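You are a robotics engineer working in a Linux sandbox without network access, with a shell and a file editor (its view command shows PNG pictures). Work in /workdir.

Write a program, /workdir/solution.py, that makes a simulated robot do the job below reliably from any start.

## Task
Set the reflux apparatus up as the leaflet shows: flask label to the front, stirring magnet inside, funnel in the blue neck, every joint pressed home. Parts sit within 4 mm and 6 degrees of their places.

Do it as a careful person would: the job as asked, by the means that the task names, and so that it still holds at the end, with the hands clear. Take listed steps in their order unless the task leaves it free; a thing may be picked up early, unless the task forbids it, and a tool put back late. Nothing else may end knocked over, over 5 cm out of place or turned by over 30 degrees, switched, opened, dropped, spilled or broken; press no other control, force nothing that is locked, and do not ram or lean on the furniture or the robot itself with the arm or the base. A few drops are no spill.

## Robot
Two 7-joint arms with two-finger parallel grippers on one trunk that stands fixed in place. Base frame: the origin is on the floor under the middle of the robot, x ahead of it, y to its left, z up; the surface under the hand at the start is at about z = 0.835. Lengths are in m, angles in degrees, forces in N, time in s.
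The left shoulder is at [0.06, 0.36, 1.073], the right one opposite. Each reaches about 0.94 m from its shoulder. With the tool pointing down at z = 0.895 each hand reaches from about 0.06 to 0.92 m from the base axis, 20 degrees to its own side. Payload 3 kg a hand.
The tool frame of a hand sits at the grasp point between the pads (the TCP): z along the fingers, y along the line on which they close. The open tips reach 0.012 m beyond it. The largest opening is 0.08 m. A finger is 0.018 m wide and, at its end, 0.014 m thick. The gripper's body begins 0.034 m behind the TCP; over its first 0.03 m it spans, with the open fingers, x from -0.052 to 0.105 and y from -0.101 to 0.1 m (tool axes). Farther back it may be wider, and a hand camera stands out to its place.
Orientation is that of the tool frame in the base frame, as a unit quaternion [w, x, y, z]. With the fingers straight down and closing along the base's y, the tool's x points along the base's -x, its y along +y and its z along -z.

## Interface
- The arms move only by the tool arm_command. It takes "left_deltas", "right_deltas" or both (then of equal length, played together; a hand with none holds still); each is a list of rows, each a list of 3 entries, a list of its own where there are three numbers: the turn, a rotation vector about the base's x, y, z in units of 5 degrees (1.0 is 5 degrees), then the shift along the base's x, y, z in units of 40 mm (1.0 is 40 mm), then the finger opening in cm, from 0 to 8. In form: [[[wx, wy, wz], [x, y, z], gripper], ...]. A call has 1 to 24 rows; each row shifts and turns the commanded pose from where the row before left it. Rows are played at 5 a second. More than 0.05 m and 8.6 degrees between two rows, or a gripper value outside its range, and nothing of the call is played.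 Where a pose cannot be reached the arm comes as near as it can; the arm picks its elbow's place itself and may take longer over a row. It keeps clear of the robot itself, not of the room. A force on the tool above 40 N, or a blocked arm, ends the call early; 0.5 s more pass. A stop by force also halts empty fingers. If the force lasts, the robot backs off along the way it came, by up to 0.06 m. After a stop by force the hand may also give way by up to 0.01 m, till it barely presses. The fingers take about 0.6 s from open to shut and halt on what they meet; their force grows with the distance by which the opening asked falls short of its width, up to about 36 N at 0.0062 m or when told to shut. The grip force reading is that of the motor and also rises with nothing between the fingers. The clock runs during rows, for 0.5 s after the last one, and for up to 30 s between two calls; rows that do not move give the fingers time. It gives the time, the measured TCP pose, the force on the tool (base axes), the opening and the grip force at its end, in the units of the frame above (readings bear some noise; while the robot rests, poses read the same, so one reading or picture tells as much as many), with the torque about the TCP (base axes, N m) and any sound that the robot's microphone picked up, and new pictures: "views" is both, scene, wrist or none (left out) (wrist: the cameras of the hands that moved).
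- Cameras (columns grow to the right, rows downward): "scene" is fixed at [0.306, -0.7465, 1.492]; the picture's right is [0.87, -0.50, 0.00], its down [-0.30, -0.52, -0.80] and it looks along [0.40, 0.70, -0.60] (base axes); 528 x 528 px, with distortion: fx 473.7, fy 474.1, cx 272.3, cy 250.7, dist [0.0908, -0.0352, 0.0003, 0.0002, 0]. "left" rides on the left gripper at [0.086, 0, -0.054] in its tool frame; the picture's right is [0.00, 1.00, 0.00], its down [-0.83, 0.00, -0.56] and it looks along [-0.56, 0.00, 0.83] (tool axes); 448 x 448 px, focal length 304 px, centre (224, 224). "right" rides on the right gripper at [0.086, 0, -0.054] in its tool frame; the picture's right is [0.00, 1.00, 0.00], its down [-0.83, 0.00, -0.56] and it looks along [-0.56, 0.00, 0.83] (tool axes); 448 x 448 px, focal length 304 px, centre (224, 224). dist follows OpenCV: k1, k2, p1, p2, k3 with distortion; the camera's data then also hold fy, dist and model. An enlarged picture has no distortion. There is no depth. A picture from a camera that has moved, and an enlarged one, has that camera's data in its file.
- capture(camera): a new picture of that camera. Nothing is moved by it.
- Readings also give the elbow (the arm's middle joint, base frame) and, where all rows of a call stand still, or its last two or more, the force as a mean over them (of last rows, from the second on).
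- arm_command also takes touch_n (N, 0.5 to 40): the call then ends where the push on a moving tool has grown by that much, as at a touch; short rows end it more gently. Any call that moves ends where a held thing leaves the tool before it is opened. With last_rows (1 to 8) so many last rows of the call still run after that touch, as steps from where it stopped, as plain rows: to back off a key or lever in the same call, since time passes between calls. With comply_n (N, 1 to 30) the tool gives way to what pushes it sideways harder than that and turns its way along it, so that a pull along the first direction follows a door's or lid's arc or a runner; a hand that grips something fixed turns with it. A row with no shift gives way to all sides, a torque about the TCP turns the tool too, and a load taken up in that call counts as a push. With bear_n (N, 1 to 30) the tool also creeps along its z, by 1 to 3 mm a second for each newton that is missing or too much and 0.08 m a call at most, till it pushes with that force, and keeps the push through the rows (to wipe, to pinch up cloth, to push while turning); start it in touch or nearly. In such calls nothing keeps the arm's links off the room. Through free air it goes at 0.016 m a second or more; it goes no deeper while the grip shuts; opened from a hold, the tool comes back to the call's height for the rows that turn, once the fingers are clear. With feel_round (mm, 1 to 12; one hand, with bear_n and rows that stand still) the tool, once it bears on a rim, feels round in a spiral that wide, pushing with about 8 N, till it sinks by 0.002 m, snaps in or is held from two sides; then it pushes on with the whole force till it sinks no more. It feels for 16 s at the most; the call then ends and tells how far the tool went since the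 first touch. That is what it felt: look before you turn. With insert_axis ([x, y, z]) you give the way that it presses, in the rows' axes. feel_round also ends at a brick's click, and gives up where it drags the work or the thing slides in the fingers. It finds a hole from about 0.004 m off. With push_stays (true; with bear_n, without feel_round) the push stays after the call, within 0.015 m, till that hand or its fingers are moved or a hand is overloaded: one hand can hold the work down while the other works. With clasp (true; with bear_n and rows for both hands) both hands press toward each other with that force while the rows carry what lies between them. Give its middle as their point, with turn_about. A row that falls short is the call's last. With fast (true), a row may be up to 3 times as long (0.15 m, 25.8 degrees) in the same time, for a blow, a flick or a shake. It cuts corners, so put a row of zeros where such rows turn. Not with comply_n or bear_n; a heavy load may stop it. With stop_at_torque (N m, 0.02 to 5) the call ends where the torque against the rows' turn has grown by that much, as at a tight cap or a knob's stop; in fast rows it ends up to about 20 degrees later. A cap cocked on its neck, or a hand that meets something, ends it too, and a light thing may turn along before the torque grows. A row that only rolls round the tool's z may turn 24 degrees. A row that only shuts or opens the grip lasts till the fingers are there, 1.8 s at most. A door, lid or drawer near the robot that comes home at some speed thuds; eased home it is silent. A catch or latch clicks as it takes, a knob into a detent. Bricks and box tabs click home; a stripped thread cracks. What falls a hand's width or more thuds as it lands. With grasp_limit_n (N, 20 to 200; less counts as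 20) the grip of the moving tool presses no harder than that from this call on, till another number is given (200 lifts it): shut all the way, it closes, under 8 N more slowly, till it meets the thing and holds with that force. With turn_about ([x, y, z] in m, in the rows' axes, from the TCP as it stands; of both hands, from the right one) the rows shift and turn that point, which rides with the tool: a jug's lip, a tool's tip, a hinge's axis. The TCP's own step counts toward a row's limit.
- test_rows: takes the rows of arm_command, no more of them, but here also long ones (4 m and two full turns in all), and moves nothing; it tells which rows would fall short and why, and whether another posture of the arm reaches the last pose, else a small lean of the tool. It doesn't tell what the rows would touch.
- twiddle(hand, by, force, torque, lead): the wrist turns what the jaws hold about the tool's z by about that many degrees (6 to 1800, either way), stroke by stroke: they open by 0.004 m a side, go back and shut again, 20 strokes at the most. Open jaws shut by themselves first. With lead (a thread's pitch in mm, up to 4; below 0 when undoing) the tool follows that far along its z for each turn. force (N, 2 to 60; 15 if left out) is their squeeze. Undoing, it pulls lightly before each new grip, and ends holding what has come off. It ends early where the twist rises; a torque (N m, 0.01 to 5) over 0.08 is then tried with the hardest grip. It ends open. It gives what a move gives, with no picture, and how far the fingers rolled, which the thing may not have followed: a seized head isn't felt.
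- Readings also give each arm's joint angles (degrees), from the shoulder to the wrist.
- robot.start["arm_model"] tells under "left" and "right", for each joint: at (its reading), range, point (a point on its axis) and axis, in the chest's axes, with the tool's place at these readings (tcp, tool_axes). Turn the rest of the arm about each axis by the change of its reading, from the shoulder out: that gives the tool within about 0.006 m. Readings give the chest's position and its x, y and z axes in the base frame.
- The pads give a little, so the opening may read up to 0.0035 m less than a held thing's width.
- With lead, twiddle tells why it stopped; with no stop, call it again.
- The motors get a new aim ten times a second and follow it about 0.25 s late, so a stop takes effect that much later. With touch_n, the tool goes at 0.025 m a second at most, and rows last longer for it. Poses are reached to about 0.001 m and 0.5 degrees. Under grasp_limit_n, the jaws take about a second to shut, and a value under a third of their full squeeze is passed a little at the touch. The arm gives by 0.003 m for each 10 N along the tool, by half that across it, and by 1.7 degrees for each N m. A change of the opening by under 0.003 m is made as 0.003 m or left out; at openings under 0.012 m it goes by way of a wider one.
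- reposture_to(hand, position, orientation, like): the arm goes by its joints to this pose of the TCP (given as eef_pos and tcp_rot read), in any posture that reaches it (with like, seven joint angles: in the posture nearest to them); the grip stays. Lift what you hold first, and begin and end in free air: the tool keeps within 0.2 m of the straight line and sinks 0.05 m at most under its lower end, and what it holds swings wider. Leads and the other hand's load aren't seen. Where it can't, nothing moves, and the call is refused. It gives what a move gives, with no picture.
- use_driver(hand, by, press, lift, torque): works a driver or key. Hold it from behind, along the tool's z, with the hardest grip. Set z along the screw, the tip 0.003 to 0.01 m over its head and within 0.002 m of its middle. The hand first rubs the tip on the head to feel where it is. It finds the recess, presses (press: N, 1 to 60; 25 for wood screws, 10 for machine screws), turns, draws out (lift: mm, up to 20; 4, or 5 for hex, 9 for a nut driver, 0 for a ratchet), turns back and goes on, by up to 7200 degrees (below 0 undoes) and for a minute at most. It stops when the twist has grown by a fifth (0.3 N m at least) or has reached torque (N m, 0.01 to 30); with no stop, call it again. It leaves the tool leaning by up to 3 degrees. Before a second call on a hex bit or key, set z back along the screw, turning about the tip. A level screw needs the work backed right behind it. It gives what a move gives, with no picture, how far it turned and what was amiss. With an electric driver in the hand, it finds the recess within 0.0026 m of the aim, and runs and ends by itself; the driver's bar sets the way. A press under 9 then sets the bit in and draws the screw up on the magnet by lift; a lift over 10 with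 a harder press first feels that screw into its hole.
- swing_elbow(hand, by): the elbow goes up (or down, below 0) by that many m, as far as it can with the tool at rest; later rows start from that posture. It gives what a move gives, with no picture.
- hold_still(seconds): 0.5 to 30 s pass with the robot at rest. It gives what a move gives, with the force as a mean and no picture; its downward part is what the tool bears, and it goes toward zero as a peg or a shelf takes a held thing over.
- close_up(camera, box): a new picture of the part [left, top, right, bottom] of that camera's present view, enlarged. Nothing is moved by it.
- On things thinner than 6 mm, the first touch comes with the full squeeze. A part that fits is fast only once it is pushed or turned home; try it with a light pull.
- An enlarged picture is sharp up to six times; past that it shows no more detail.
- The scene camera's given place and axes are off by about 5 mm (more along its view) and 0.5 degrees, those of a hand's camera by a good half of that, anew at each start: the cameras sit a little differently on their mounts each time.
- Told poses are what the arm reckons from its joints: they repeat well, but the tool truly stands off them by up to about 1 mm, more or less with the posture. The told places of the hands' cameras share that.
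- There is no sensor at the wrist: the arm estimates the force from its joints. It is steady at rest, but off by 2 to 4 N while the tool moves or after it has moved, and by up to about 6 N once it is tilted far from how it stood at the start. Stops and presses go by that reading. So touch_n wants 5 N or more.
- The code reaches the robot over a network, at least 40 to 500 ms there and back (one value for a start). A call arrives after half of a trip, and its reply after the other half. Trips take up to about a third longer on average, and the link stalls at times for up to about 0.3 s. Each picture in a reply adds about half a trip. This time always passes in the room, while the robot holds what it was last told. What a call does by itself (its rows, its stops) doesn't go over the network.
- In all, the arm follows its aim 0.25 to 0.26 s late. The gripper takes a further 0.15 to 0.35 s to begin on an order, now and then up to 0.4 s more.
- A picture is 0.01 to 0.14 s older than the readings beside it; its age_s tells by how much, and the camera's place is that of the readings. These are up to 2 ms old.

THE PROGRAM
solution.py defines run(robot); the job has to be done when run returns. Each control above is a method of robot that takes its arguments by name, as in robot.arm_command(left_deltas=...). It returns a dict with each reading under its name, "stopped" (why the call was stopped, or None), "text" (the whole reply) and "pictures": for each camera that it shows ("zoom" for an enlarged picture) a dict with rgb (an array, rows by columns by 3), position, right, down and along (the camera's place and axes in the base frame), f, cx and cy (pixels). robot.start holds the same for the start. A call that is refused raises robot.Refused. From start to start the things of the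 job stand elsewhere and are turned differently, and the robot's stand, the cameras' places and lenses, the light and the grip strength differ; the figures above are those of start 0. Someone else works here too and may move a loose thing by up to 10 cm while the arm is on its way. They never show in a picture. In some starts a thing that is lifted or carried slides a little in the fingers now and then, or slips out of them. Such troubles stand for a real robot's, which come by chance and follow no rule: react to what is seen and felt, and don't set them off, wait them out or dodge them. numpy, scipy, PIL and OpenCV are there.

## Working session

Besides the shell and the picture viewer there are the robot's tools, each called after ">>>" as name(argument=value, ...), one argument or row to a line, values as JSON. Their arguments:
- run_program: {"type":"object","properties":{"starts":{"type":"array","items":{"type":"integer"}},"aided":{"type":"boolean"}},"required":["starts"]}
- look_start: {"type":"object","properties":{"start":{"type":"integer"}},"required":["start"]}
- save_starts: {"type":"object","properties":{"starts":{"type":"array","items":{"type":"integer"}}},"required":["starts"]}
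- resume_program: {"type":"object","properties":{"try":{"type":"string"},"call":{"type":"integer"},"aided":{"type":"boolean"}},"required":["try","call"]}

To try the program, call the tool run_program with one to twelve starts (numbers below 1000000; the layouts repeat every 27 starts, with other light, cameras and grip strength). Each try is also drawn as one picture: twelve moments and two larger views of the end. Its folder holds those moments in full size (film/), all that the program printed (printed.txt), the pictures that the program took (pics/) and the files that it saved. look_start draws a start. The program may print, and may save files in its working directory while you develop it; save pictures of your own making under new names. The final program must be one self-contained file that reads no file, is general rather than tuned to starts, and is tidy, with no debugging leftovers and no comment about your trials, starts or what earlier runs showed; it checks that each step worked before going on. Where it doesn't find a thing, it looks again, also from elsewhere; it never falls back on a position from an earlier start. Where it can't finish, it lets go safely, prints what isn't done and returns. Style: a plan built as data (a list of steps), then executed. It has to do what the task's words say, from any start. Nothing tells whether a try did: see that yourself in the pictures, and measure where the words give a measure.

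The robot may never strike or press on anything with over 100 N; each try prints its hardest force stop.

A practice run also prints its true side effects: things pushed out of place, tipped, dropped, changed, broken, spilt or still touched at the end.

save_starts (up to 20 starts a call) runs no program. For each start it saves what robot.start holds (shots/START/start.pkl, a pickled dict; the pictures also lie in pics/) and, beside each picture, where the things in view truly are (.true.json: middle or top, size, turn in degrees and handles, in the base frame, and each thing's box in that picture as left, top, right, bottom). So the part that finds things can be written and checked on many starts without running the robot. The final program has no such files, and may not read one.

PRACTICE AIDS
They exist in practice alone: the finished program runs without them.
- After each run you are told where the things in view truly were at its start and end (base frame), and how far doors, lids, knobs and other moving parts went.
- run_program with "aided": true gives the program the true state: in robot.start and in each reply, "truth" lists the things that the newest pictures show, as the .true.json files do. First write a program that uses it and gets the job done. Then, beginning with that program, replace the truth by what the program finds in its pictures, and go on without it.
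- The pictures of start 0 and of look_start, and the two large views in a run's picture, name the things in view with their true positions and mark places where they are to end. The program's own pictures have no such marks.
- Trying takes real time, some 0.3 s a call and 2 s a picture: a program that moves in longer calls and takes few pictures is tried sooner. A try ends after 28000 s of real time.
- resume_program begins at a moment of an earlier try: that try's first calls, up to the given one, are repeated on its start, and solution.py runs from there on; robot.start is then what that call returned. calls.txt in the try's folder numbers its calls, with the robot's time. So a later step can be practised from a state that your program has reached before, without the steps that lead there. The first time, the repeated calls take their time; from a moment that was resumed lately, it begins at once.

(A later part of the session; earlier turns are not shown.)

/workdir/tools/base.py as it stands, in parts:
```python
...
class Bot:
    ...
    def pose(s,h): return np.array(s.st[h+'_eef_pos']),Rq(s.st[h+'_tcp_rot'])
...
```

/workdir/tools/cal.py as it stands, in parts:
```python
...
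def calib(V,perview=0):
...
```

View /tmp/m.png

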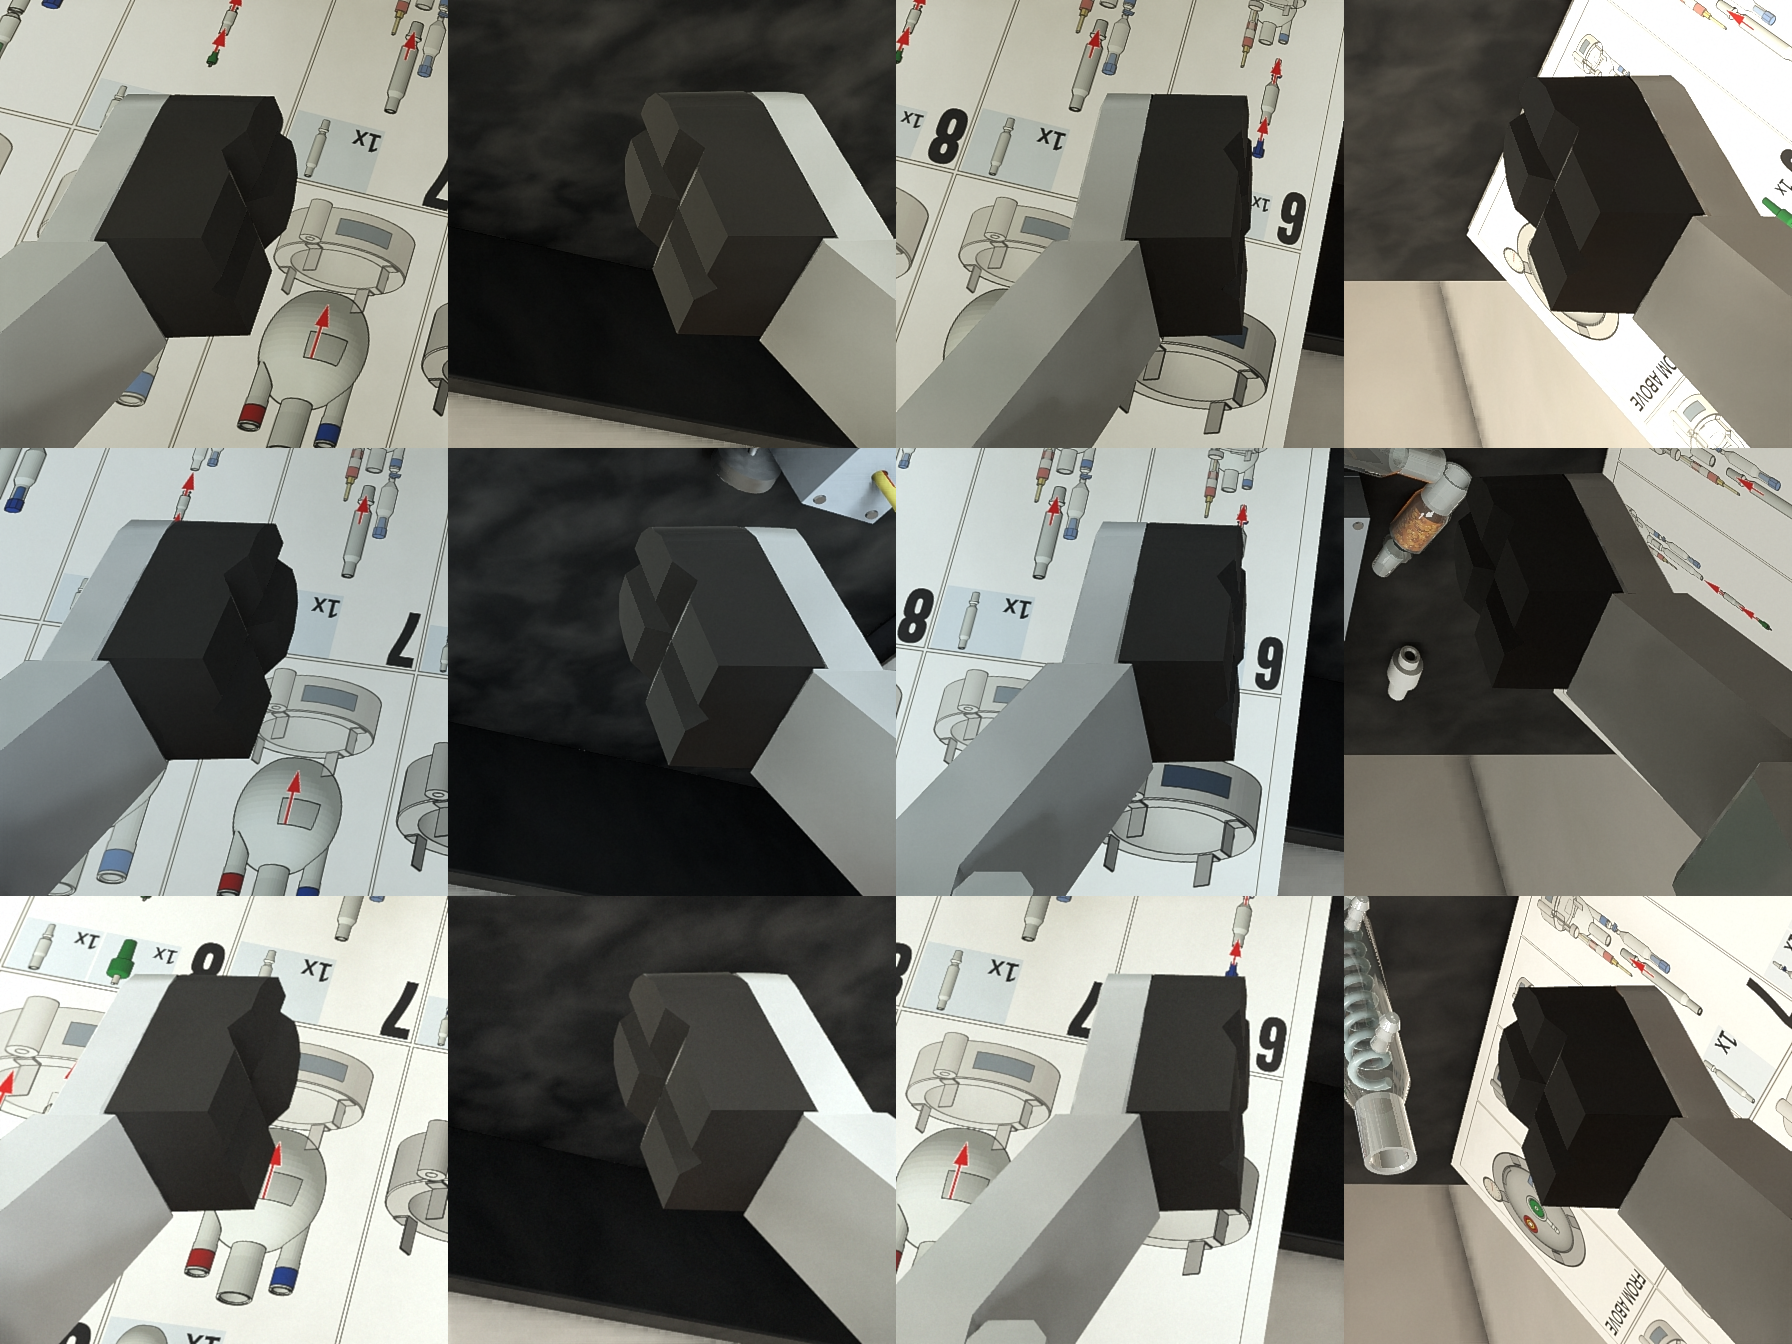

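```bash
mkdir -p /workdir/src && cd /workdir && cat > src/a_geom.py <<'E'
import itertools

import cv2
import numpy as np
from scipy import ndimage
from scipy.optimize import least_squares
from scipy.spatial import cKDTree
from scipy.spatial.transform import Rotation

# ---------------------------------------------------------------- frames

MM = 0.001
TABLE = 0.835
EX, EY, EZ = np.eye(3)
DOWN = np.diag([-1.0, 1.0, -1.0])
HANDS = ("left", "right")
OTHER = {"left": "right", "right": "left"}
SIDE = {"left": 1.0, "right": -1.0}


def unit(v):
    v = np.asarray(v, float)
    return v / np.maximum(np.linalg.norm(v, axis=-1, keepdims=True), 1e-12)


def turn(axis, degrees):
    return Rotation.from_rotvec(unit(axis) * np.radians(degrees)).as_matrix()


def rotvec(R):
    return Rotation.from_matrix(R).as_rotvec()


def frame(R=None, p=None):
    T = np.eye(4)
    if R is not None:
        T[:3, :3] = R
    if p is not None:
        T[:3, 3] = p
    return T


def inverse(T):
    return frame(T[:3, :3].T, -T[:3, :3].T @ T[:3, 3])


def apply(T, points):
    return np.asarray(points, float) @ T[:3, :3].T + T[:3, 3]


def shifted(T, offset):
    return frame(T[:3, :3], T[:3, 3] + offset)


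def turned_about(T, R, point):
    return frame(R @ T[:3, :3], point + R @ (T[:3, 3] - point))


def axes_from(z, x_hint=EX):
    """A rotation with this z axis, its x axis as near to the hint as can be."""
    z = unit(z)
    x = x_hint - z * (z @ x_hint)
    if np.linalg.norm(x) < 1e-6:
        x = np.cross(z, EY if abs(z[1]) < 0.9 else EZ)
    x = unit(x)
    return np.stack([x, np.cross(z, x), z], 1)


def angle_between(a, b):
    return float(np.degrees(np.arccos(np.clip(unit(a) @ unit(b), -1, 1))))


def heading(v):
    return float(np.degrees(np.arctan2(v[1], v[0])))


def wrap(degrees, period=360.0):
    return (degrees + period / 2) % period - period / 2


def separation(A, B):
    """Distance (m) and angle (degrees) between two frames."""
    return (float(np.linalg.norm(A[:3, 3] - B[:3, 3])),
            float(np.degrees(np.linalg.norm(rotvec(A[:3, :3].T @ B[:3, :3])))))


def blend(A, B, share):
    """The frame that lies this share of the straight way from A to B."""
    R = Rotation.from_rotvec(share * rotvec(B[:3, :3] @ A[:3, :3].T)).as_matrix()
    return frame(R @ A[:3, :3], A[:3, 3] + share * (B[:3, 3] - A[:3, 3]))


# ---------------------------------------------------------------- shapes

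NOTHING, WHITE, GLASS, BLUE, GREEN, RED, YELLOW, ORANGE, STEEL, GREY, BLACK, NAVY = range(12)
COLOURS = np.array([[45, 45, 45], [215, 215, 210], [120, 125, 125], [25, 70, 170], [30, 150, 60],
                    [190, 30, 25], [220, 190, 40], [175, 115, 70], [165, 160, 158], [150, 155, 160],
                    [25, 25, 25], [25, 45, 75]], float)


class Shape:
    """A rigid thing made of cone frustums and boxes, with lines marked on it. Sizes are given in mm."""

    def __init__(self):
        self.cones = np.zeros((0, 10))
        self.boxes = []
        self.marks = np.zeros((0, 14))
        self._skin = {}

    def lathe(self, profile, base=(0, 0, 0), axis=EZ):
        """Add a turned body; the profile is a list of (z0, z1, r0, r1, material)."""
        axis = unit(axis)
        for z0, z1, r0, r1, material in profile:
            start = (np.asarray(base, float) + axis * z0) * MM
            self.cones = np.vstack([self.cones, [*start, *axis, (z1 - z0) * MM, r0 * MM, r1 * MM, material]])
        return self

    def box(self, low, high, material, R=np.eye(3), base=(0, 0, 0)):
        low, high = np.asarray(low, float), np.asarray(high, float)
        self.boxes.append((frame(R, (R @ (low + high) / 2 + base) * MM), abs(high - low) / 2 * MM, material))
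        return self

    def mark(self, start, end, face, inward, inside, outside):
        """Add a border between two materials on a face; inward points to the first material."""
        self.marks = np.vstack([self.marks, [*np.multiply(start, MM), *np.multiply(end, MM),
                                             *unit(face), *unit(inward), inside, outside]])
        return self

    def ring(self, centre, radius, inside, outside, face=EZ):
        R = axes_from(face)
        a = np.linspace(0, 2 * np.pi, 25)
        spokes = np.outer(np.cos(a), R[:, 0]) + np.outer(np.sin(a), R[:, 1])
        rim = np.asarray(centre, float) + spokes * radius * 1.005
        for k in range(24):
            self.mark(rim[k], rim[k + 1], face, -spokes[k] - spokes[k + 1], inside, outside)
        return self

    def cast(self, origin, rays, shrink=0.0):
        """Distance to the first surface along each unit ray, and its material."""
        hits, materials = [np.full((len(rays), 1), 9.0)], [[NOTHING]]
        with np.errstate(all="ignore"):
            if len(self.cones):
                axis, length = self.cones[:, 3:6], self.cones[:, 6]
                slope = (self.cones[:, 8] - self.cones[:, 7]) / length
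                o = origin - self.cones[:, :3]
                oz, dz = (o * axis).sum(1), rays @ axis.T
                radius = self.cones[:, 7] - shrink * np.hypot(1, slope) + slope * oz
                a = 1 - dz * dz * (1 + slope * slope)
                b = rays @ o.T - dz * (oz + slope * radius)
                c = (o * o).sum(1) - oz * oz - radius * radius
                t = (-b - np.sqrt(b * b - a * c)) / a
                z = oz + t * dz
                t = np.where((z >= shrink) & (z <= length - shrink) & (t > 0), t, 9.0)
                cap = (np.where(dz > 0, shrink, length - shrink) - oz) / dz
                hits.append(np.minimum(t, np.where(((a * cap + 2 * b) * cap + c <= 0) & (cap > 0), cap, 9.0)))
                materials.append(self.cones[:, 9])
            for T, half, material in self.boxes:
                o, d = (origin - T[:3, 3]) @ T[:3, :3], rays @ T[:3, :3]
                middle, reach = -o / d, (half - shrink) / abs(d)
                near, far = (middle - reach).max(1), (middle + reach).min(1)
                hits.append(np.where((near <= far) & (near > 0), near, 9.0)[:, None])
                materials.append([material])
        hits = np.hstack(hits)
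        return hits.min(1), np.concatenate(materials).astype(int)[hits.argmin(1)]

    def distance(self, points):
        """Signed distance of points from the shape."""
        best = np.full(len(points), 9.0)
        for cone in self.cones:
            d = points - cone[:3]
            z = d @ cone[3:6]
            slope = (cone[8] - cone[7]) / cone[6]
            across = np.sqrt(np.maximum((d * d).sum(1) - z * z, 0)) - cone[7] - slope * np.clip(z, 0, cone[6])
            along = abs(z - cone[6] / 2) - cone[6] / 2
            outside = np.hypot(np.maximum(across, 0), np.maximum(along, 0))
            best = np.minimum(best, outside + np.minimum(np.maximum(across, along), 0))
        for T, half, _ in self.boxes:
            q = abs((points - T[:3, 3]) @ T[:3, :3]) - half
            best = np.minimum(best, np.linalg.norm(np.maximum(q, 0), axis=1) + np.minimum(q.max(1), 0))
        return best

    def skin(self, step=0.003):
        """Points that cover the surface."""
        if step not in self._skin:
            points = []
            for cone in self.cones:
                R, (length, r0, r1) = axes_from(cone[3:6]), cone[6:9]
                rows = [(s * length, r0 + s * (r1 - r0))
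                        for s in np.linspace(0, 1, 2 + int(np.hypot(length, r1 - r0) / step))]
                rows += [(z, r) for z, rim in ((0, r0), (length, r1)) for r in np.arange(0, rim, step)]
                for z, r in rows:
                    a = np.linspace(0, 2 * np.pi, 4 * (1 + int(1.6 * r / step)), endpoint=False)
                    points.append(np.c_[r * np.cos(a), r * np.sin(a), np.full(len(a), z)] @ R.T + cone[:3])
            for T, half, _ in self.boxes:
                ticks = [np.linspace(-h, h, 2 + int(2 * h / step)) for h in half]
                for k in range(3):
                    face = ticks[:k] + [ticks[k][[0, -1]]] + ticks[k + 1:]
                    points.append(apply(T, np.stack(np.meshgrid(*face), -1).reshape(-1, 3)))
            points = np.vstack(points)
            self._skin[step] = points[self.distance(points) > -0.5 * MM]
        return self._skin[step]

    def outline(self, eye, step):
        """Points and tangents of all the lines that may show as edges from this eye."""
        lines, points, tangents = [], [], []
        for cone in self.cones:
            base, axis, (length, r0, r1) = cone[:3], cone[3:6], cone[6:9]
            R = axes_from(axis, eye - base)
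            e = (eye - base) @ R
            cos = (r0 + (r1 - r0) / length * e[2]) / max(e[0], 1e-9)
            if abs(cos) < 1:
                for sign in (1, -1):
                    spoke = R @ [cos, sign * np.sqrt(1 - cos * cos), 0]
                    lines.append((base + r0 * spoke, base + r1 * spoke + length * axis))
            for z, r in ((0, r0), (length, r1)):
                a = np.linspace(0, 2 * np.pi, max(6, int(2 * np.pi * r / step)), endpoint=False)
                points.append(base + z * axis + r * (np.outer(np.cos(a), R[:, 0]) + np.outer(np.sin(a), R[:, 1])))
                tangents.append(np.outer(-np.sin(a), R[:, 0]) + np.outer(np.cos(a), R[:, 1]))
        for T, half, _ in self.boxes:
            for k, a, b in itertools.product(range(3), (1, -1), (1, -1)):
                lines.append(apply(T, [half * np.insert([a, b], k, end) for end in (1, -1)]))
        for start, end in lines:
            n = max(1, int(round(np.linalg.norm(end - start) / step)))
            points.append(start + np.outer((np.arange(n) + 0.5) / n, end - start))
            tangents.append(np.tile(unit(end - start), (n, 1)))
        return np.vstack(points + [np.zeros((0, 3))]), np.vstack(tangents + [np.zeros((0, 3))])

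    def marked(self, eye, step):
        """Points on the marks that face this eye, each with the row of its mark."""
        marks = self.marks[(unit(eye - self.marks[:, :3]) * self.marks[:, 6:9]).sum(1) > 0.2]
        run = np.r_[0, np.cumsum(np.linalg.norm(marks[:, 3:6] - marks[:, :3], axis=1))]
        at = np.arange(step / 2, run[-1], step)
        k = np.searchsorted(run, at) - 1
        marks = marks[k]
        return marks[:, :3] + unit(marks[:, 3:6] - marks[:, :3]) * (at - run[k])[:, None], marks
E
cat > src/c_fit.py <<'E'


# ---------------------------------------------------------------- pictures and pose fitting

class View:
    """A picture with its camera pose, and the placed shapes (the hands) that may hide things in it."""

    def __init__(self, picture, correction=np.eye(4), screens=()):
        u, _, w = np.linalg.svd(np.stack([picture["right"], picture["down"], picture["along"]], 1))
        self.told = frame(u @ w, picture["position"])
        self.pose = self.told @ correction
        self.rgb = np.asarray(picture["rgb"])
        self.size = self.rgb.shape[0]
        self.f, self.centre = picture["f"], np.array([picture["cx"], picture["cy"]])
        self.screens = list(screens)
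        self._tones = {}

    @property
    def eye(self):
        return self.pose[:3, 3]

    def project(self, points):
        """Pixel coordinates and depth."""
        q = (np.asarray(points) - self.eye) @ self.pose[:3, :3]
        return q[..., :2] / np.maximum(q[..., 2:], 1e-3) * self.f + self.centre, q[..., 2]

    def rays(self, pixels):
        xy = (np.asarray(pixels, float) - self.centre) / self.f
        return unit(np.concatenate([xy, np.ones_like(xy[..., :1])], -1)) @ self.pose[:3, :3].T

    def tones(self, blur):
        """The picture with its bright end compressed, blurred by so many pixels."""
        blur = round(blur * 2) / 2
        if blur not in self._tones:
            self._tones[blur] = cv2.GaussianBlur(compress(self.rgb), (0, 0), max(blur, 0.6))
        return self._tones[blur]

    def sees(self, points, others=(), border=3):
        """Which points lie in the picture and are hidden by none of the placed shapes."""
        pixels, depth = self.project(points)
        seen = (depth > 0.02) & (pixels > border).all(1) & (pixels < self.size - border).all(1)
        for shape, T in [*self.screens, *others]:
            if seen.any():
                eye = apply(inverse(T), self.eye)
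                way = (points[seen] - self.eye) @ T[:3, :3]
                seen[seen] = shape.cast(eye, unit(way))[0] > np.linalg.norm(way, axis=1) - 0.5 * MM
        return seen


def compress(rgb):
    return np.sqrt((np.asarray(rgb, np.float32) + 8) / 263)


def sample(image, pixels):
    """Bilinear values of an image at a two-dimensional array of pixel coordinates."""
    pixels = (pixels - 0.5).astype(np.float32)
    return cv2.remap(image, pixels[..., 0], pixels[..., 1], cv2.INTER_LINEAR, borderMode=cv2.BORDER_REPLICATE)


def visible_edges(shape, T, view, step, others):
    """Edge points of a placed shape: place, pixel, pixel normal and the materials on both sides."""
    eye = apply(inverse(T), view.eye)
    points, tangents = shape.outline(eye, step)
    count = len(points)
    extra, marks = shape.marked(eye, step)
    points = np.vstack([points, extra])
    tangents = np.vstack([tangents, unit(marks[:, 3:6] - marks[:, :3])])
    rays, reach = unit(points - eye), np.linalg.norm(points - eye, axis=1)
    across = np.cross(rays, tangents)
    keep = (np.linalg.norm(across, axis=1) > 0.25) & (shape.cast(eye, rays, 0.1 * MM)[0] > reach - 1.5 * MM)
    across = unit(across)
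    ahead, behind = (shape.cast(eye, unit(points[:count] + sign * 0.2 * MM * across[:count] - eye))[1]
                     for sign in (1, -1))
    inward = (across[count:] * marks[:, 9:12]).sum(1) > 0
    ahead = np.r_[ahead, np.where(inward, marks[:, 12], marks[:, 13])].astype(int)
    behind = np.r_[behind, np.where(inward, marks[:, 13], marks[:, 12])].astype(int)
    keep &= ahead != behind
    points, tangents, across = apply(T, points[keep]), tangents[keep] @ T[:3, :3].T, across[keep] @ T[:3, :3].T
    seen = view.sees(points + across * MM, others) & view.sees(points - across * MM, others)
    points, tangents, across = points[seen], tangents[seen], across[seen]
    pixels = view.project(points)[0]
    normals = unit(view.project(points + tangents * 0.1 * MM)[0] - pixels)[:, ::-1] * [1, -1]
    normals *= np.sign((normals * (view.project(points + across * 0.1 * MM)[0] - pixels)).sum(1))[:, None]
    return points, pixels, normals, ahead[keep][seen], behind[keep][seen]


class EdgeProfiles:
    """Edge strength across every model edge of every view, as a function of a small change of pose."""

    BINS = 24

    def __init__(self, shape, T, views, centre, reach, step, others):
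        motions, strengths, pitches, view_of = [np.zeros((0, 6))], [np.zeros((0, 2 * self.BINS + 1))], [], []
        for k, view in enumerate(views):
            points, pixels, normals, ahead, behind = visible_edges(shape, T, view, step, others)
            if len(points) == 0:
                continue
            depth = view.project(points)[1]
            metres = np.median(depth) / view.f
            pitch = max(0.5, reach / metres / self.BINS)
            offsets = np.arange(-self.BINS - 1, self.BINS + 2) * pitch
            grid = pixels[:, None] + normals[:, None] * offsets[:, None]
            along = (normals[:, ::-1] * [1, -1])[:, None] * max(1.0, 0.3 * step / metres)
            blur = max(0.5, 0.7 * pitch)
            tones = sum(sample(view.tones(blur), grid + side * along) for side in (-1, 0, 1)) / 3
            slope = (tones[:, 2:] - tones[:, :-2]) / (2 * pitch) * np.hypot(blur, 0.8) * 2.5
            size = np.linalg.norm(slope, axis=2)
            expected = unit(compress(COLOURS[ahead]) - compress(COLOURS[behind]))
            agree = np.maximum((slope * expected[:, None]).sum(2) / (size + 1e-6), 0)
            unsure = np.where((ahead == NOTHING) | (behind == NOTHING), 0.4, 0.1)[:, None]
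            strengths.append(size * (unsure + (1 - unsure) * agree ** 2))
            xy = (pixels - view.centre) / view.f
            push = np.c_[normals, -(normals * xy).sum(1)] @ view.pose[:3, :3].T * (view.f / depth / pitch)[:, None]
            motions.append(np.c_[push, np.cross(points - centre, push)])
            pitches += [pitch * metres] * len(points)
            view_of += [k] * len(points)
        self.motion, self.raw = np.vstack(motions), np.vstack(strengths)
        self.strength = self.raw ** 2 / (self.raw ** 2 + 0.12 ** 2)
        self.pitch, self.view_of = np.array(pitches), np.array(view_of, int)

    def search(self, mean, root, rng):
        """The change of pose, drawn from a Gaussian and then narrowed, that meets the most edges."""
        rows = np.arange(len(self.motion))[::1 + len(self.motion) // 500]
        centre, spread = np.zeros(6), np.eye(6)
        for width in (2.5, 2.0, 1.5, 1.0):
            table = ndimage.gaussian_filter1d(self.strength[rows], width, axis=1)
            table[:, [0, -1]] = table.mean()
            draws = centre + rng.standard_normal((1500, 6)) @ spread.T
            bins = np.clip(np.rint((mean + draws @ root.T) @ self.motion[rows].T) + self.BINS, 0, 2 * self.BINS)
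            score = table[np.arange(len(rows)), bins.astype(int)].mean(1) - 0.002 * (draws ** 2).sum(1)
            best = draws[np.argsort(-score)[:25]]
            centre, spread = best[:5].mean(0), np.linalg.cholesky(np.cov(best.T) + 0.002 * np.eye(6))
        return mean + root @ best[0]

    def settle(self, change, mean, information, width):
        """Robust least squares onto the nearest strong edges; gives the change and its information."""
        low, mid, high = self.raw[:, :-2], self.raw[:, 1:-1], self.raw[:, 2:]
        peaks = np.where((mid > low) & (mid >= high), self.strength[:, 1:-1] * np.sqrt(mid), 0)
        places = np.arange(1 - self.BINS, self.BINS) + np.clip(
            0.5 * (high - low) / np.maximum(2 * mid - low - high, 1e-9), -0.5, 0.5)
        worth = min(1.0, 40 * len(set(self.view_of)) / len(self.motion))
        for sigma in np.geomspace(width, max(width / 3, 0.2 * MM), 8):
            bins = np.maximum(sigma / self.pitch, 1.2)
            gap = places - (self.motion @ change)[:, None]
            pull = peaks * np.exp(-0.5 * (gap / bins[:, None]) ** 2)
            total = pull.sum(1) + 1e-9
            weight = worth * total / (total + 0.1) / bins ** 2
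            normal = (self.motion * weight[:, None]).T @ self.motion + information
            change = change + np.linalg.solve(normal, self.motion.T @ (weight * (pull * gap).sum(1) / total)
                                              + information @ (mean - change))
        return change, normal

    def support(self, change):
        """For each edge point, how strong an edge lies on it."""
        gap = abs(np.arange(-self.BINS, self.BINS + 1) - (self.motion @ change)[:, None])
        return (self.strength * (gap <= np.maximum(0.5 * MM / self.pitch, 1.6)[:, None])).max(1)


class Fit:
    """A fitted pose, the share of its edges that the views show, and how loosely they fix it (m)."""

    def __init__(self, pose, quality=0.0, by_view=(), looseness=1.0):
        self.pose, self.quality, self.by_view, self.looseness = pose, quality, by_view, looseness


def fit_pose(shape, T, views, shift=3 * MM, tilt=5.0, others=(), axes=np.eye(3), pivot=None, step=None):
    """Refine a pose from the edges in the views.

    shift (m) and tilt (degrees) are the expected errors along and about the given axes, at the pivot.
    """
    skin = shape.skin(0.006)
    pivot = (skin.min(0) + skin.max(0)) / 2 if pivot is None else np.asarray(pivot, float)
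    extent = np.linalg.norm(skin - pivot, axis=1).max()
    step = step or float(np.clip(extent / 20, 1 * MM, 3 * MM))
    shift, tilt = np.ones(3) * shift, np.ones(3) * np.radians(tilt)
    root = np.zeros((6, 6))
    root[:3, :3], root[3:, 3:] = axes * shift, axes * tilt
    information = np.linalg.inv(root @ root.T)
    wide = max(2.0 * np.hypot(shift.max(), 0.7 * extent * np.median(tilt)), 2 * MM)
    first, rng, result = T, np.random.default_rng(0), Fit(T)
    for stage, reach in enumerate((wide, max(wide / 3, 2 * MM), 1.5 * MM)):
        centre = apply(T, pivot)
        mean = np.r_[apply(first, pivot) - centre, rotvec(first[:3, :3] @ T[:3, :3].T)]
        edges = EdgeProfiles(shape, T, views, centre, reach, step, others)
        if len(edges.motion) < 12:
            return Fit(T)
        change = edges.search(mean, root, rng) if stage == 0 else np.zeros(6)
        change, normal = edges.settle(change, mean, information, reach / (8, 4, 4)[stage])
        T = shifted(turned_about(T, Rotation.from_rotvec(change[3:]).as_matrix(), centre), change[:3])
        support = edges.support(change)
        by_view = [support[edges.view_of == k].mean() if (edges.view_of == k).sum() >= 8 else np.nan
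                   for k in range(len(views))]
        result = Fit(T, support.mean(), by_view, np.sqrt(np.linalg.eigvalsh(np.linalg.inv(normal)[:3, :3])[-1]))
    return result
E
cat > tools/dev.py <<'E'
import sys,glob,pickle,os,time
sys.path.insert(0,'/workdir/tools')
_src=''.join(open(f).read() for f in sorted(glob.glob('/workdir/src/*.py')))
open('/tmp/lib_all.py','w').write(_src)
exec(compile(_src,'/tmp/lib_all.py','exec'))
from PIL import Image
np.set_printoptions(precision=3,suppress=True,linewidth=200)
def overlay(view,items,scale=1,others=()):
    im=cv2.resize(view.rgb,None,fx=scale,fy=scale,interpolation=cv2.INTER_CUBIC)
    for shape,T in items:
        d=np.linalg.norm(T[:3,3]-view.eye)
        p,u,n,a,b=visible_edges(shape,T,view,max(5*d/view.f/scale,0.0003),others)
        for q in u: cv2.circle(im,(int((q[0]*scale-.5)*16),int((q[1]*scale-.5)*16)),12,(255,0,255),-1,cv2.LINE_AA,4)
    return im
def tile(ims,cols,out='/tmp/m.png',size=None):
    if size: ims=[cv2.resize(i,(size,int(size*i.shape[0]/i.shape[1])),interpolation=cv2.INTER_AREA) for i in ims]
    w=max(i.shape[1] for i in ims);h=max(i.shape[0] for i in ims)
    m=np.zeros((h*((len(ims)+cols-1)//cols),w*cols,3),np.uint8)
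    for k,i in enumerate(ims): m[k//cols*h:k//cols*h+i.shape[0],k%cols*w:k%cols*w+i.shape[1]]=i
    Image.fromarray(m).save(out)
def load(s):
    return pickle.load(open(sorted(glob.glob(f'/workdir/runs/00[78]_start{s}/survey.pkl'))[-1],'rb'))
def truths(D):
    T={}
    for v in D:
        for t in v.get('truth') or []: T[t['name']]=t
    return T
E
cat > /tmp/t.py <<'E'
exec(open('/workdir/tools/dev.py').read())
import cal
out={}
for s in range(12):
    D=load(s); V=[v for v in D if v['tag']=='survey']
    print(s); out[s]=cal.calib(V,0.4)[:12].reshape(2,6)
pickle.dump(out,open('/tmp/sfm.pkl','wb'))
E
time python3 /tmp/t.py | grep -v '^ sd' | grep -A2 med | grep -v '^--' | head -12
```

```text
1349 med 0.27476460197587016 inl 1013 cross 292
[[-1.54  -0.655  1.006 -5.931 -0.827  2.486]
 [-1.244  1.287 -0.911 -3.779  0.866 -4.589]] 
877 med 0.3568970128821496 inl 617 cross 190
[[-2.097  0.586 -0.653  3.909 -3.385 -3.11 ]
 [-3.294  1.507  1.84  -2.309  1.123 -1.131]] 
1125 med 0.3681438186868046 inl 728 cross 105
[[-0.681  0.067 -1.23  -0.251 -4.93  -4.23 ]
 [-0.38  -0.684  0.954 -1.735  1.55  -0.171]] 
1196 med 0.33175061332121214 inl 834 cross 265
[[-0.625 -0.323  4.602 -0.346 -5.715 -4.227]
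 [ 2.742  1.099 -4.272 -4.271  1.921  6.274]] 
real	0m28.700s
user	0m50.819s
sys	0m1.248s
```

```bash
cd /workdir && cat > /tmp/t.py <<'E'
exec(open('/workdir/tools/dev.py').read())
sfm=pickle.load(open('/tmp/sfm.pkl','rb'))
MOUNT=frame(np.array([[0,1,0],[-.8267,0,-.5626],[-.5626,0,.8267]]).T,[0.086,0,-0.054])
def lines(c,w):
    L=[]
    for s in(1,-1):
        L.append(([c[0],s*(w/2+c[1]),-5],[c[0]+c[5],s*(w/2+c[1]+c[4]),8],[1,0,0],[0,-s,0]))
        L.append(([7.5,s*(w/2+c[2]),c[3]],[-7.5,s*(w/2+c[2]+c[6]),c[3]+c[7]],[0.5,0,-1],[0,-s,0]))
    return L
def shape(c,w):
    S=Shape()
    for a,b,f,i in lines(c,w): S.mark(a,b,f,i,BLACK,GREY)
    S._skin[0.006]=S.marks[:,:3]
    return S
c=np.array([8.9,8.8,7.7,-6.5,0,0,0,0])
obs=[];ims=[]
for s in range(12):
    D=load(s)
    for hi,h in enumerate(('right','left')):
        F=[v for v in D if v['tag']=='finger' and v['cam']==h]
        cor=frame(Rotation.from_rotvec(sfm[s][hi,3:]*1e-3).as_matrix())
        for pair in (F[:2],F[2:]):
            V=[View(v,cor) for v in pair]; w=pair[0]['w']*1000
            tool=frame(pair[0]['pose'][1],pair[0]['pose'][0])
            S=shape(c,w); r=fit_pose(S,tool,V,shift=2.5*MM,tilt=0.01,step=0.5*MM)
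            if s<2: ims+=[overlay(v,[(S,r.pose)]) for v in V]
            for v in V:
                for k,(a,b,f,i) in enumerate(lines(c,w)):
                    P=apply(r.pose,np.linspace(a,b,20)*MM);u=v.project(P)[0]
                    if u.min()<10 or u.max()>438: continue
                    n=unit(u[-1]-u[0])[::-1]*[1,-1]; off=np.arange(-6,6.01,0.25)
                    t=sample(v.tones(1),u[:,None]+n*off[:,None]).mean(2); g=abs(np.gradient(t,axis=1))**3
                    e=u+n*((g*off).sum(1)/g.sum(1))[:,None]
                    obs.append((s*2+hi,k,w,apply(inverse(tool),v.eye),v.rays(e)@tool[:3,:3],v.pose[:3,:3].T@tool[:3,:3]))
tile(ims,4)
def res(x):
    c=x[:8];t=x[8:].reshape(-1,3);o=[]
    for j,k,w,eye,rays,_ in obs:
        a,b=np.array(lines(c,w)[k][:2],float); n=unit(np.cross(a-eye*1000-t[j],b-a)); o.append(rays@n*909)
    return np.r_[np.concatenate(o),t.ravel()/2.0,c[5]*30,c[7]*30]
o=least_squares(res,np.r_[c,np.zeros(72)],loss='soft_l1',f_scale=0.5)
print(o.x[:8],np.std(res(o.x)[:-74]),np.median(abs(res(o.x))));t=o.x[8:].reshape(-1,3)
S=np.array([MOUNT[:3,:3]@sfm[s][hi,:3] for s in range(12) for hi in(0,1)])
print(np.c_[t,S,t-S]); print((t-S).mean(0),(t-S).std(0),t.std(0))
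pickle.dump((o.x[:8],t),open('/tmp/fing.pkl','wb'))
E
time python3 /tmp/t.py
```

```text
[ 8.432  9.458  8.04  -4.915 -0.02  -0.034 -0.015 -0.   ] 2.8515071056733063 0.4014223921651212
[[-0.723  0.631  5.661 -0.024 -1.54   1.201 -0.698  2.171  4.46 ]
 [-1.939 -0.525  2.695 -0.551 -1.244 -1.477 -1.388  0.718  4.172]
 [-0.208 -0.605 -0.092 -0.117 -2.097 -0.87  -0.091  1.492  0.778]
 [-2.908 -2.21   3.678 -2.281 -3.294  0.673 -0.627  1.084  3.005]
 [ 2.264 -2.604 -1.707  0.637 -0.681 -1.054  1.627 -1.922 -0.653]
 [ 0.387  0.51  -0.058  0.028 -0.38   1.174  0.358  0.89  -1.232]
 [-2.151 -2.051  3.397 -2.322 -0.625  3.986  0.171 -1.426 -0.589]
 [ 1.256  2.375 -5.164  1.495  2.742 -4.15  -0.239 -0.367 -1.015]
 [ 3.621  0.259 -4.516  3.514 -0.91  -1.762  0.107  1.169 -2.754]
 [-2.129 -0.874 -1.441 -1.874 -2.259  1.551 -0.255  1.385 -2.991]
 [ 0.047  0.224  2.422  0.334 -1.53   1.223 -0.287  1.754  1.199]
 [ 4.656 -2.137 -0.823  5.807 -3.106 -1.65  -1.151  0.969  0.827]
 [ 0.565 -2.968  3.524  2.25  -0.782  1.91  -1.685 -2.186  1.614]
 [-1.746 -1.83  -0.384 -1.23  -1.276 -1.336 -0.517 -0.554  0.952]
 [-0.182 -3.997 -4.267 -1.699 -2.392 -2.006  1.517 -1.605 -2.262]
 [ 0.7    0.905 -0.795  0.17  -0.383  2.158  0.53   1.288 -2.953]
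 [-0.673  0.033  0.687  0.437 -1.355  1.334 -1.11   1.388 -0.647]
 [ 0.512 -2.502 -3.84   1.998 -2.374 -1.578 -1.486 -0.128 -2.262]
 [ 3.445 -0.315 -3.089  2.997  1.613 -1.668  0.448 -1.929 -1.421]
 [ 1.274  1.01   0.222  0.678  0.878  1.369  0.597  0.131 -1.147]
 [ 3.387  1.374  3.512  2.559  3.527  1.06   0.828 -2.153  2.452]
 [-1.661 -0.329  1.175 -1.487  0.029 -0.741 -0.174 -0.358  1.916]
 [-2.236 -0.724  4.319 -2.632  0.966  3.181  0.396 -1.69   1.138]
 [-0.521  1.801 -2.23  -0.75   1.729 -3.015  0.229  0.072  0.785]]
[-0.121  0.008  0.141] [0.852 1.372 2.104] [2.043 1.601 3.001]
real	0m18.682s
user	0m22.250s
sys	0m0.264s
```

View /tmp/m.png

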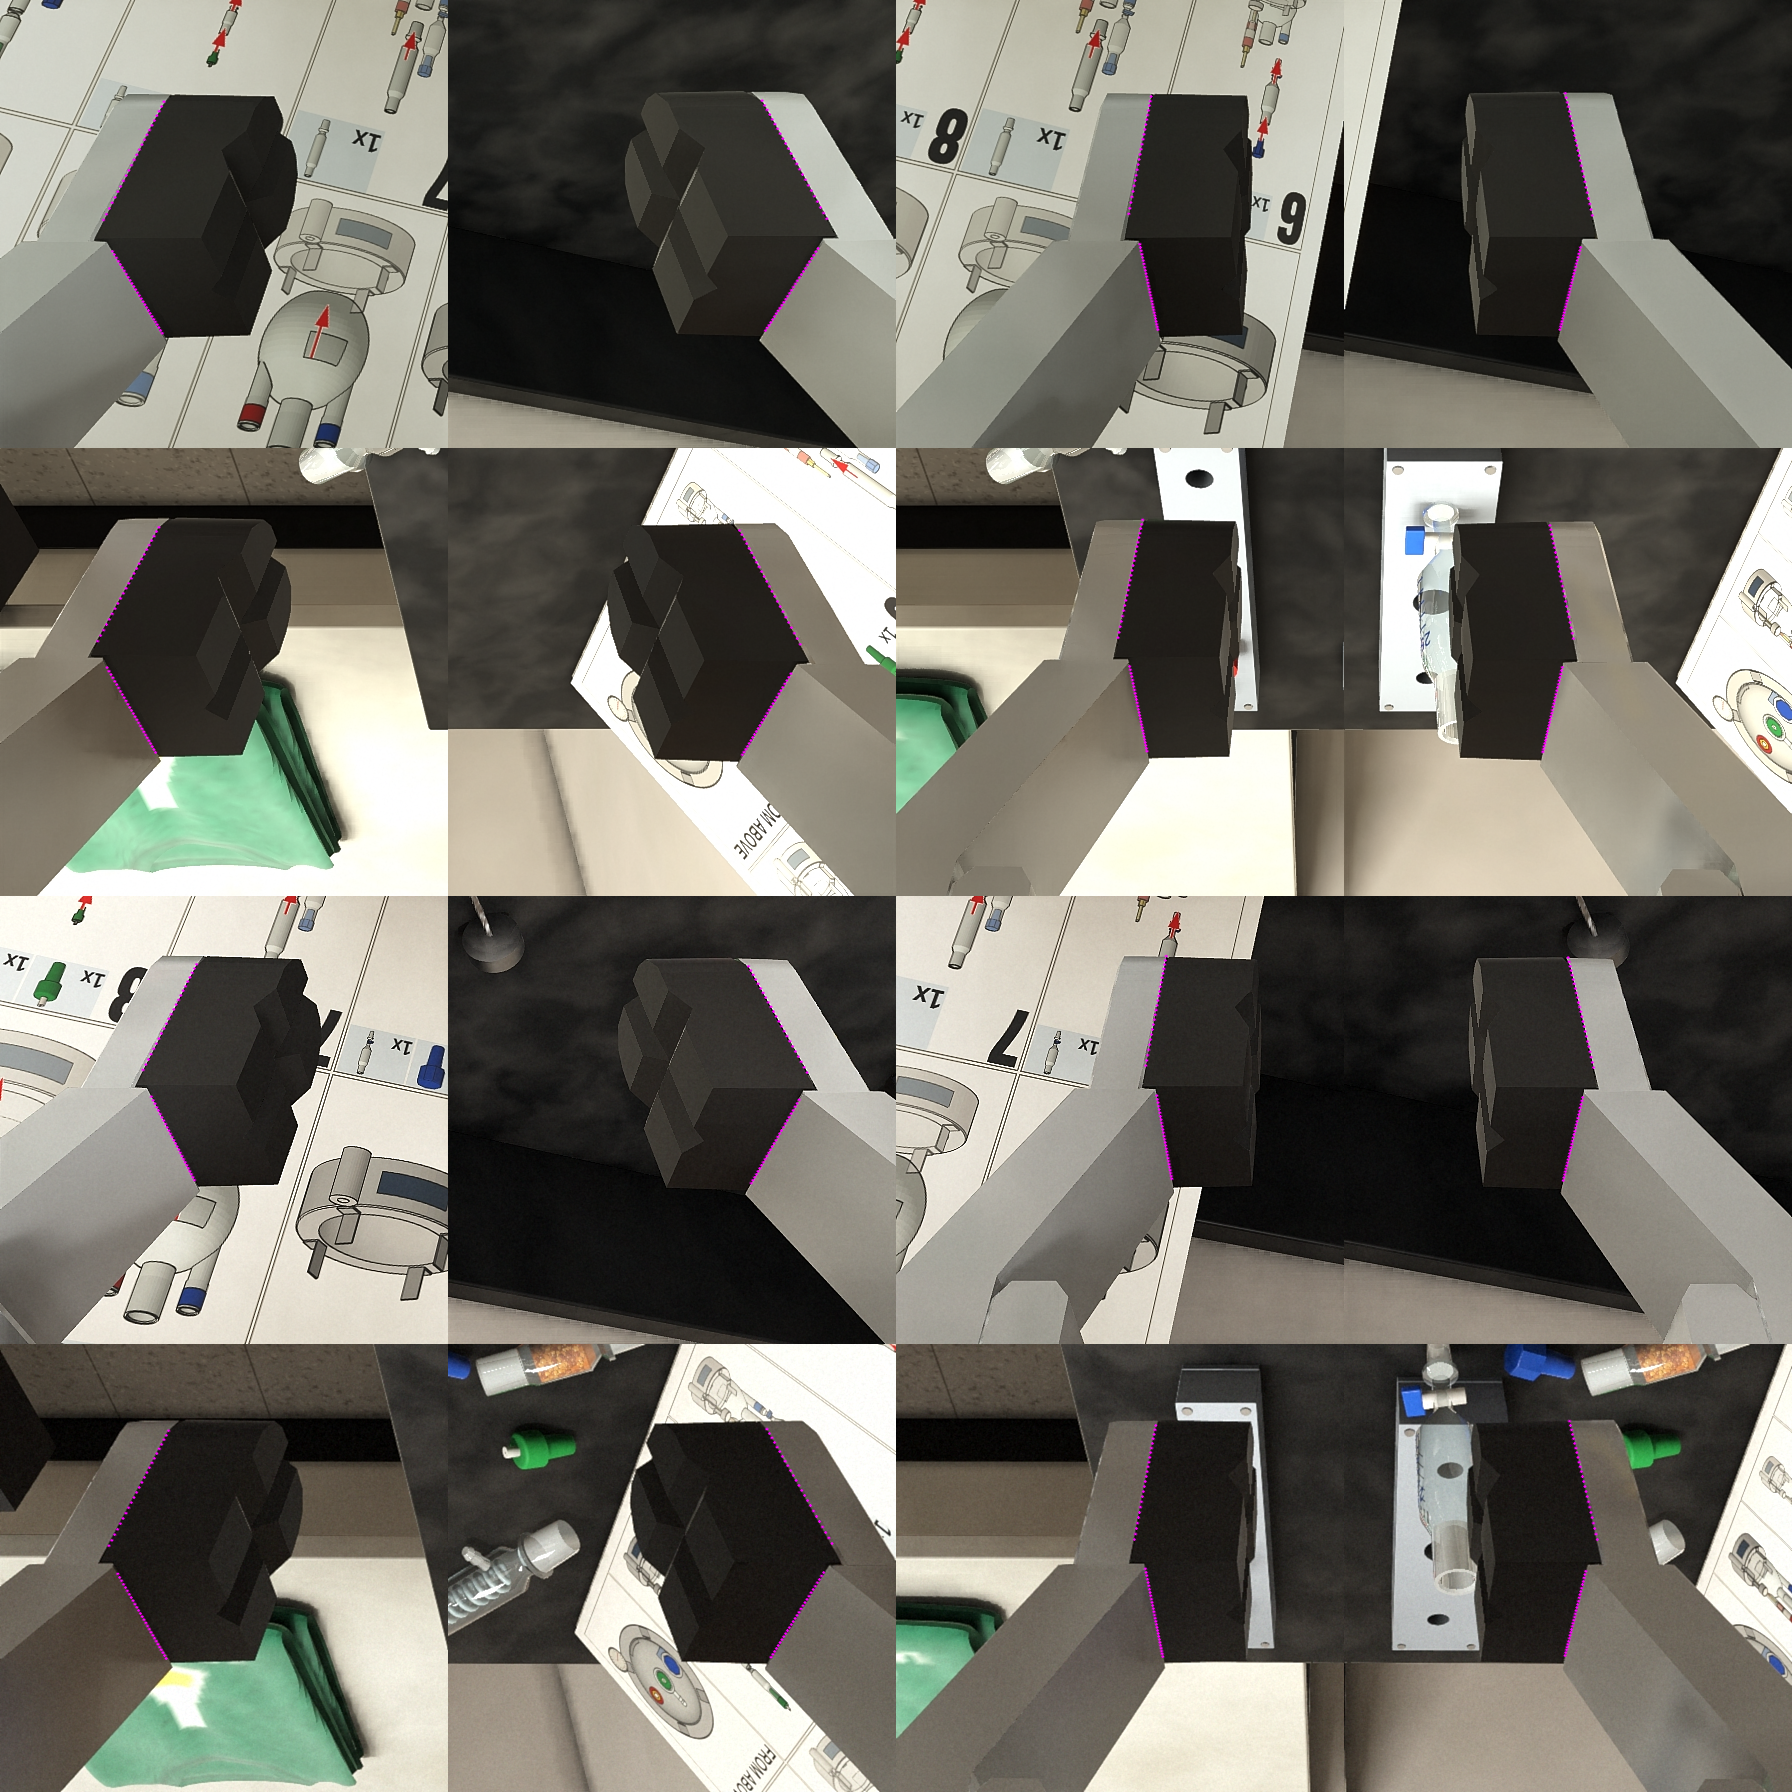

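```bash
cd /workdir && cat > /tmp/t.py <<'E'
exec(open('/workdir/tools/dev.py').read())
MOUNT=frame(np.array([[0,1,0],[-.8267,0,-.5626],[-.5626,0,.8267]]).T,[0.086,0,-0.054])
for s in (0,6):
    D=load(s)
    for v in D:
        if v['tag']=='survey' or (v['tag']=='finger' and v['w']<0.05):
            p,R=v['pose']; Rc=View(v).told[:3,:3]@MOUNT[:3,:3].T
            d=v['position']-p-Rc@MOUNT[:3,3]
            print(s,v['cam'],v['tag'],round(heading(-R[:,0])),'world',d*1000,'tool',R.T@d*1000,np.degrees(rotvec(R.T@Rc)),v['age_s'])
E
python3 /tmp/t.py
```

```text
0 right survey 0 world [ 0.993 -1.625  0.394] tool [-0.993 -1.625 -0.394] [-0.003  0.005 -0.048] 0.032
0 right survey 0 world [ 0.602 -1.408 -0.092] tool [-0.602 -1.408  0.092] [-0.016 -0.005 -0.051] 0.018
0 right survey -90 world [ 1.311 -1.664  0.006] tool [-1.664  1.311 -0.006] [-0.033  0.011 -0.104] 0.034
0 right survey -90 world [ 1.169 -1.383  0.237] tool [-1.383  1.169 -0.237] [-0.017 -0.01  -0.086] 0.035
0 right survey 0 world [ 0.539 -1.539  0.108] tool [-0.543 -1.538 -0.108] [ 0.014  0.062 -0.097] 0.029
0 right survey 90 world [ 0.902 -2.003  0.003] tool [ 2.006 -0.896 -0.008] [ 0.064  0.    -0.073] 0.042
0 right survey 90 world [ 0.58  -1.983  0.056] tool [ 1.982 -0.586 -0.043] [-0.022 -0.027 -0.197] 0.044
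0 right survey 20 world [ 0.927 -1.829  0.211] tool [-0.236 -2.038 -0.198] [-0.011 -0.02  -0.032] 0.041
0 right finger 20 world [ 0.768 -1.736  0.185] tool [-0.123 -1.894 -0.183] [ 0.082  0.017 -0.166] 0.031
0 right finger 20 world [ 0.767 -1.734  0.184] tool [-0.123 -1.893 -0.182] [ 0.083  0.017 -0.169] 0.021
0 left survey 0 world [-0.123  1.063 -0.132] tool [0.121 1.063 0.132] [ 0.     0.022 -0.061] 0.035
0 left survey 0 world [-0.369  0.859 -0.203] tool [0.374 0.857 0.202] [-0.075  0.07  -0.075] 0.021
0 left survey 90 world [-0.29   0.114 -0.072] tool [-0.114  0.29   0.073] [-0.064 -0.017 -0.052] 0.018
0 left survey 0 world [-0.383  0.472 -0.228] tool [0.382 0.473 0.227] [ 0.003 -0.029 -0.074] 0.024
0 left survey -90 world [ 0.654  0.7   -0.136] tool [0.702 0.653 0.135] [-0.008 -0.027 -0.177] 0.024
0 left survey -90 world [ 0.201  0.655 -0.361] tool [0.656 0.199 0.359] [ 0.027  0.086 -0.097] 0.032
0 left finger -90 world [ 0.098  0.557 -0.364] tool [0.558 0.095 0.363] [ 0.023  0.089 -0.092] 0.022
0 left finger -90 world [ 0.098  0.659 -0.368] tool [0.661 0.095 0.366] [ 0.023  0.091 -0.092] 0.045
6 right survey 0 world [-2.401  0.77   0.044] tool [ 2.403  0.765 -0.039] [-0.117 -0.01  -0.154] 0.109
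6 right survey 0 world [-2.515  0.762 -0.477] tool [2.515 0.757 0.482] [-0.126  0.005 -0.144] 0.133
6 right survey -90 world [-1.961  1.064 -0.252] tool [ 1.072 -1.959  0.232] [ 0.075  0.124 -0.175] 0.113
6 right survey -90 world [-1.96   0.707 -0.205] tool [ 0.713 -1.957  0.213] [-0.056  0.085 -0.182] 0.13
6 right survey 0 world [-2.152  0.937 -0.394] tool [2.15  0.939 0.399] [-0.074  0.035 -0.056] 0.141
6 right survey 90 world [-2.501  0.81   0.122] tool [-0.803  2.504 -0.105] [ 0.032 -0.093 -0.196] 0.118
6 right survey 90 world [-2.43   0.155  0.034] tool [-0.161  2.429 -0.038] [ 0.029 -0.037 -0.193] 0.136
6 right survey 20 world [-2.405  0.946 -0.06 ] tool [1.939 1.71  0.055] [-0.167  0.001 -0.076] 0.109
6 right finger 20 world [-2.409  0.947 -0.166] tool [1.942 1.712 0.16 ] [-0.168  0.005 -0.076] 0.127
6 right finger 20 world [-2.409  0.946 -0.167] tool [1.943 1.711 0.161] [-0.164  0.005 -0.078] 0.112
6 left survey 0 world [ 0.147 -0.336 -0.38 ] tool [-0.147 -0.336  0.38 ] [-0.081  0.054 -0.125] 0.117
6 left survey 0 world [ 0.029 -0.125 -0.108] tool [-0.029 -0.125  0.108] [-0.095  0.073 -0.124] 0.113
6 left survey 90 world [-0.078 -0.375 -0.056] tool [0.375 0.078 0.056] [-0.044 -0.029 -0.091] 0.13
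6 left survey 0 world [ 0.031 -0.224 -0.563] tool [-0.033 -0.223  0.564] [-0.142  0.062 -0.148] 0.112
6 left survey -90 world [ 0.106 -0.154 -0.305] tool [-0.153  0.105  0.306] [ 0.     0.181 -0.096] 0.133
6 left survey -90 world [ 0.517 -0.014 -0.472] tool [-0.011  0.515  0.474] [ 0.008  0.145 -0.209] 0.119
6 left finger -90 world [ 0.738 -0.029 -0.125] tool [-0.029  0.737  0.127] [ 0.016  0.122 -0.066] 0.126
6 left finger -90 world [ 0.738 -0.029 -0.125] tool [-0.029  0.737  0.127] [ 0.016  0.122 -0.066] 0.118
```

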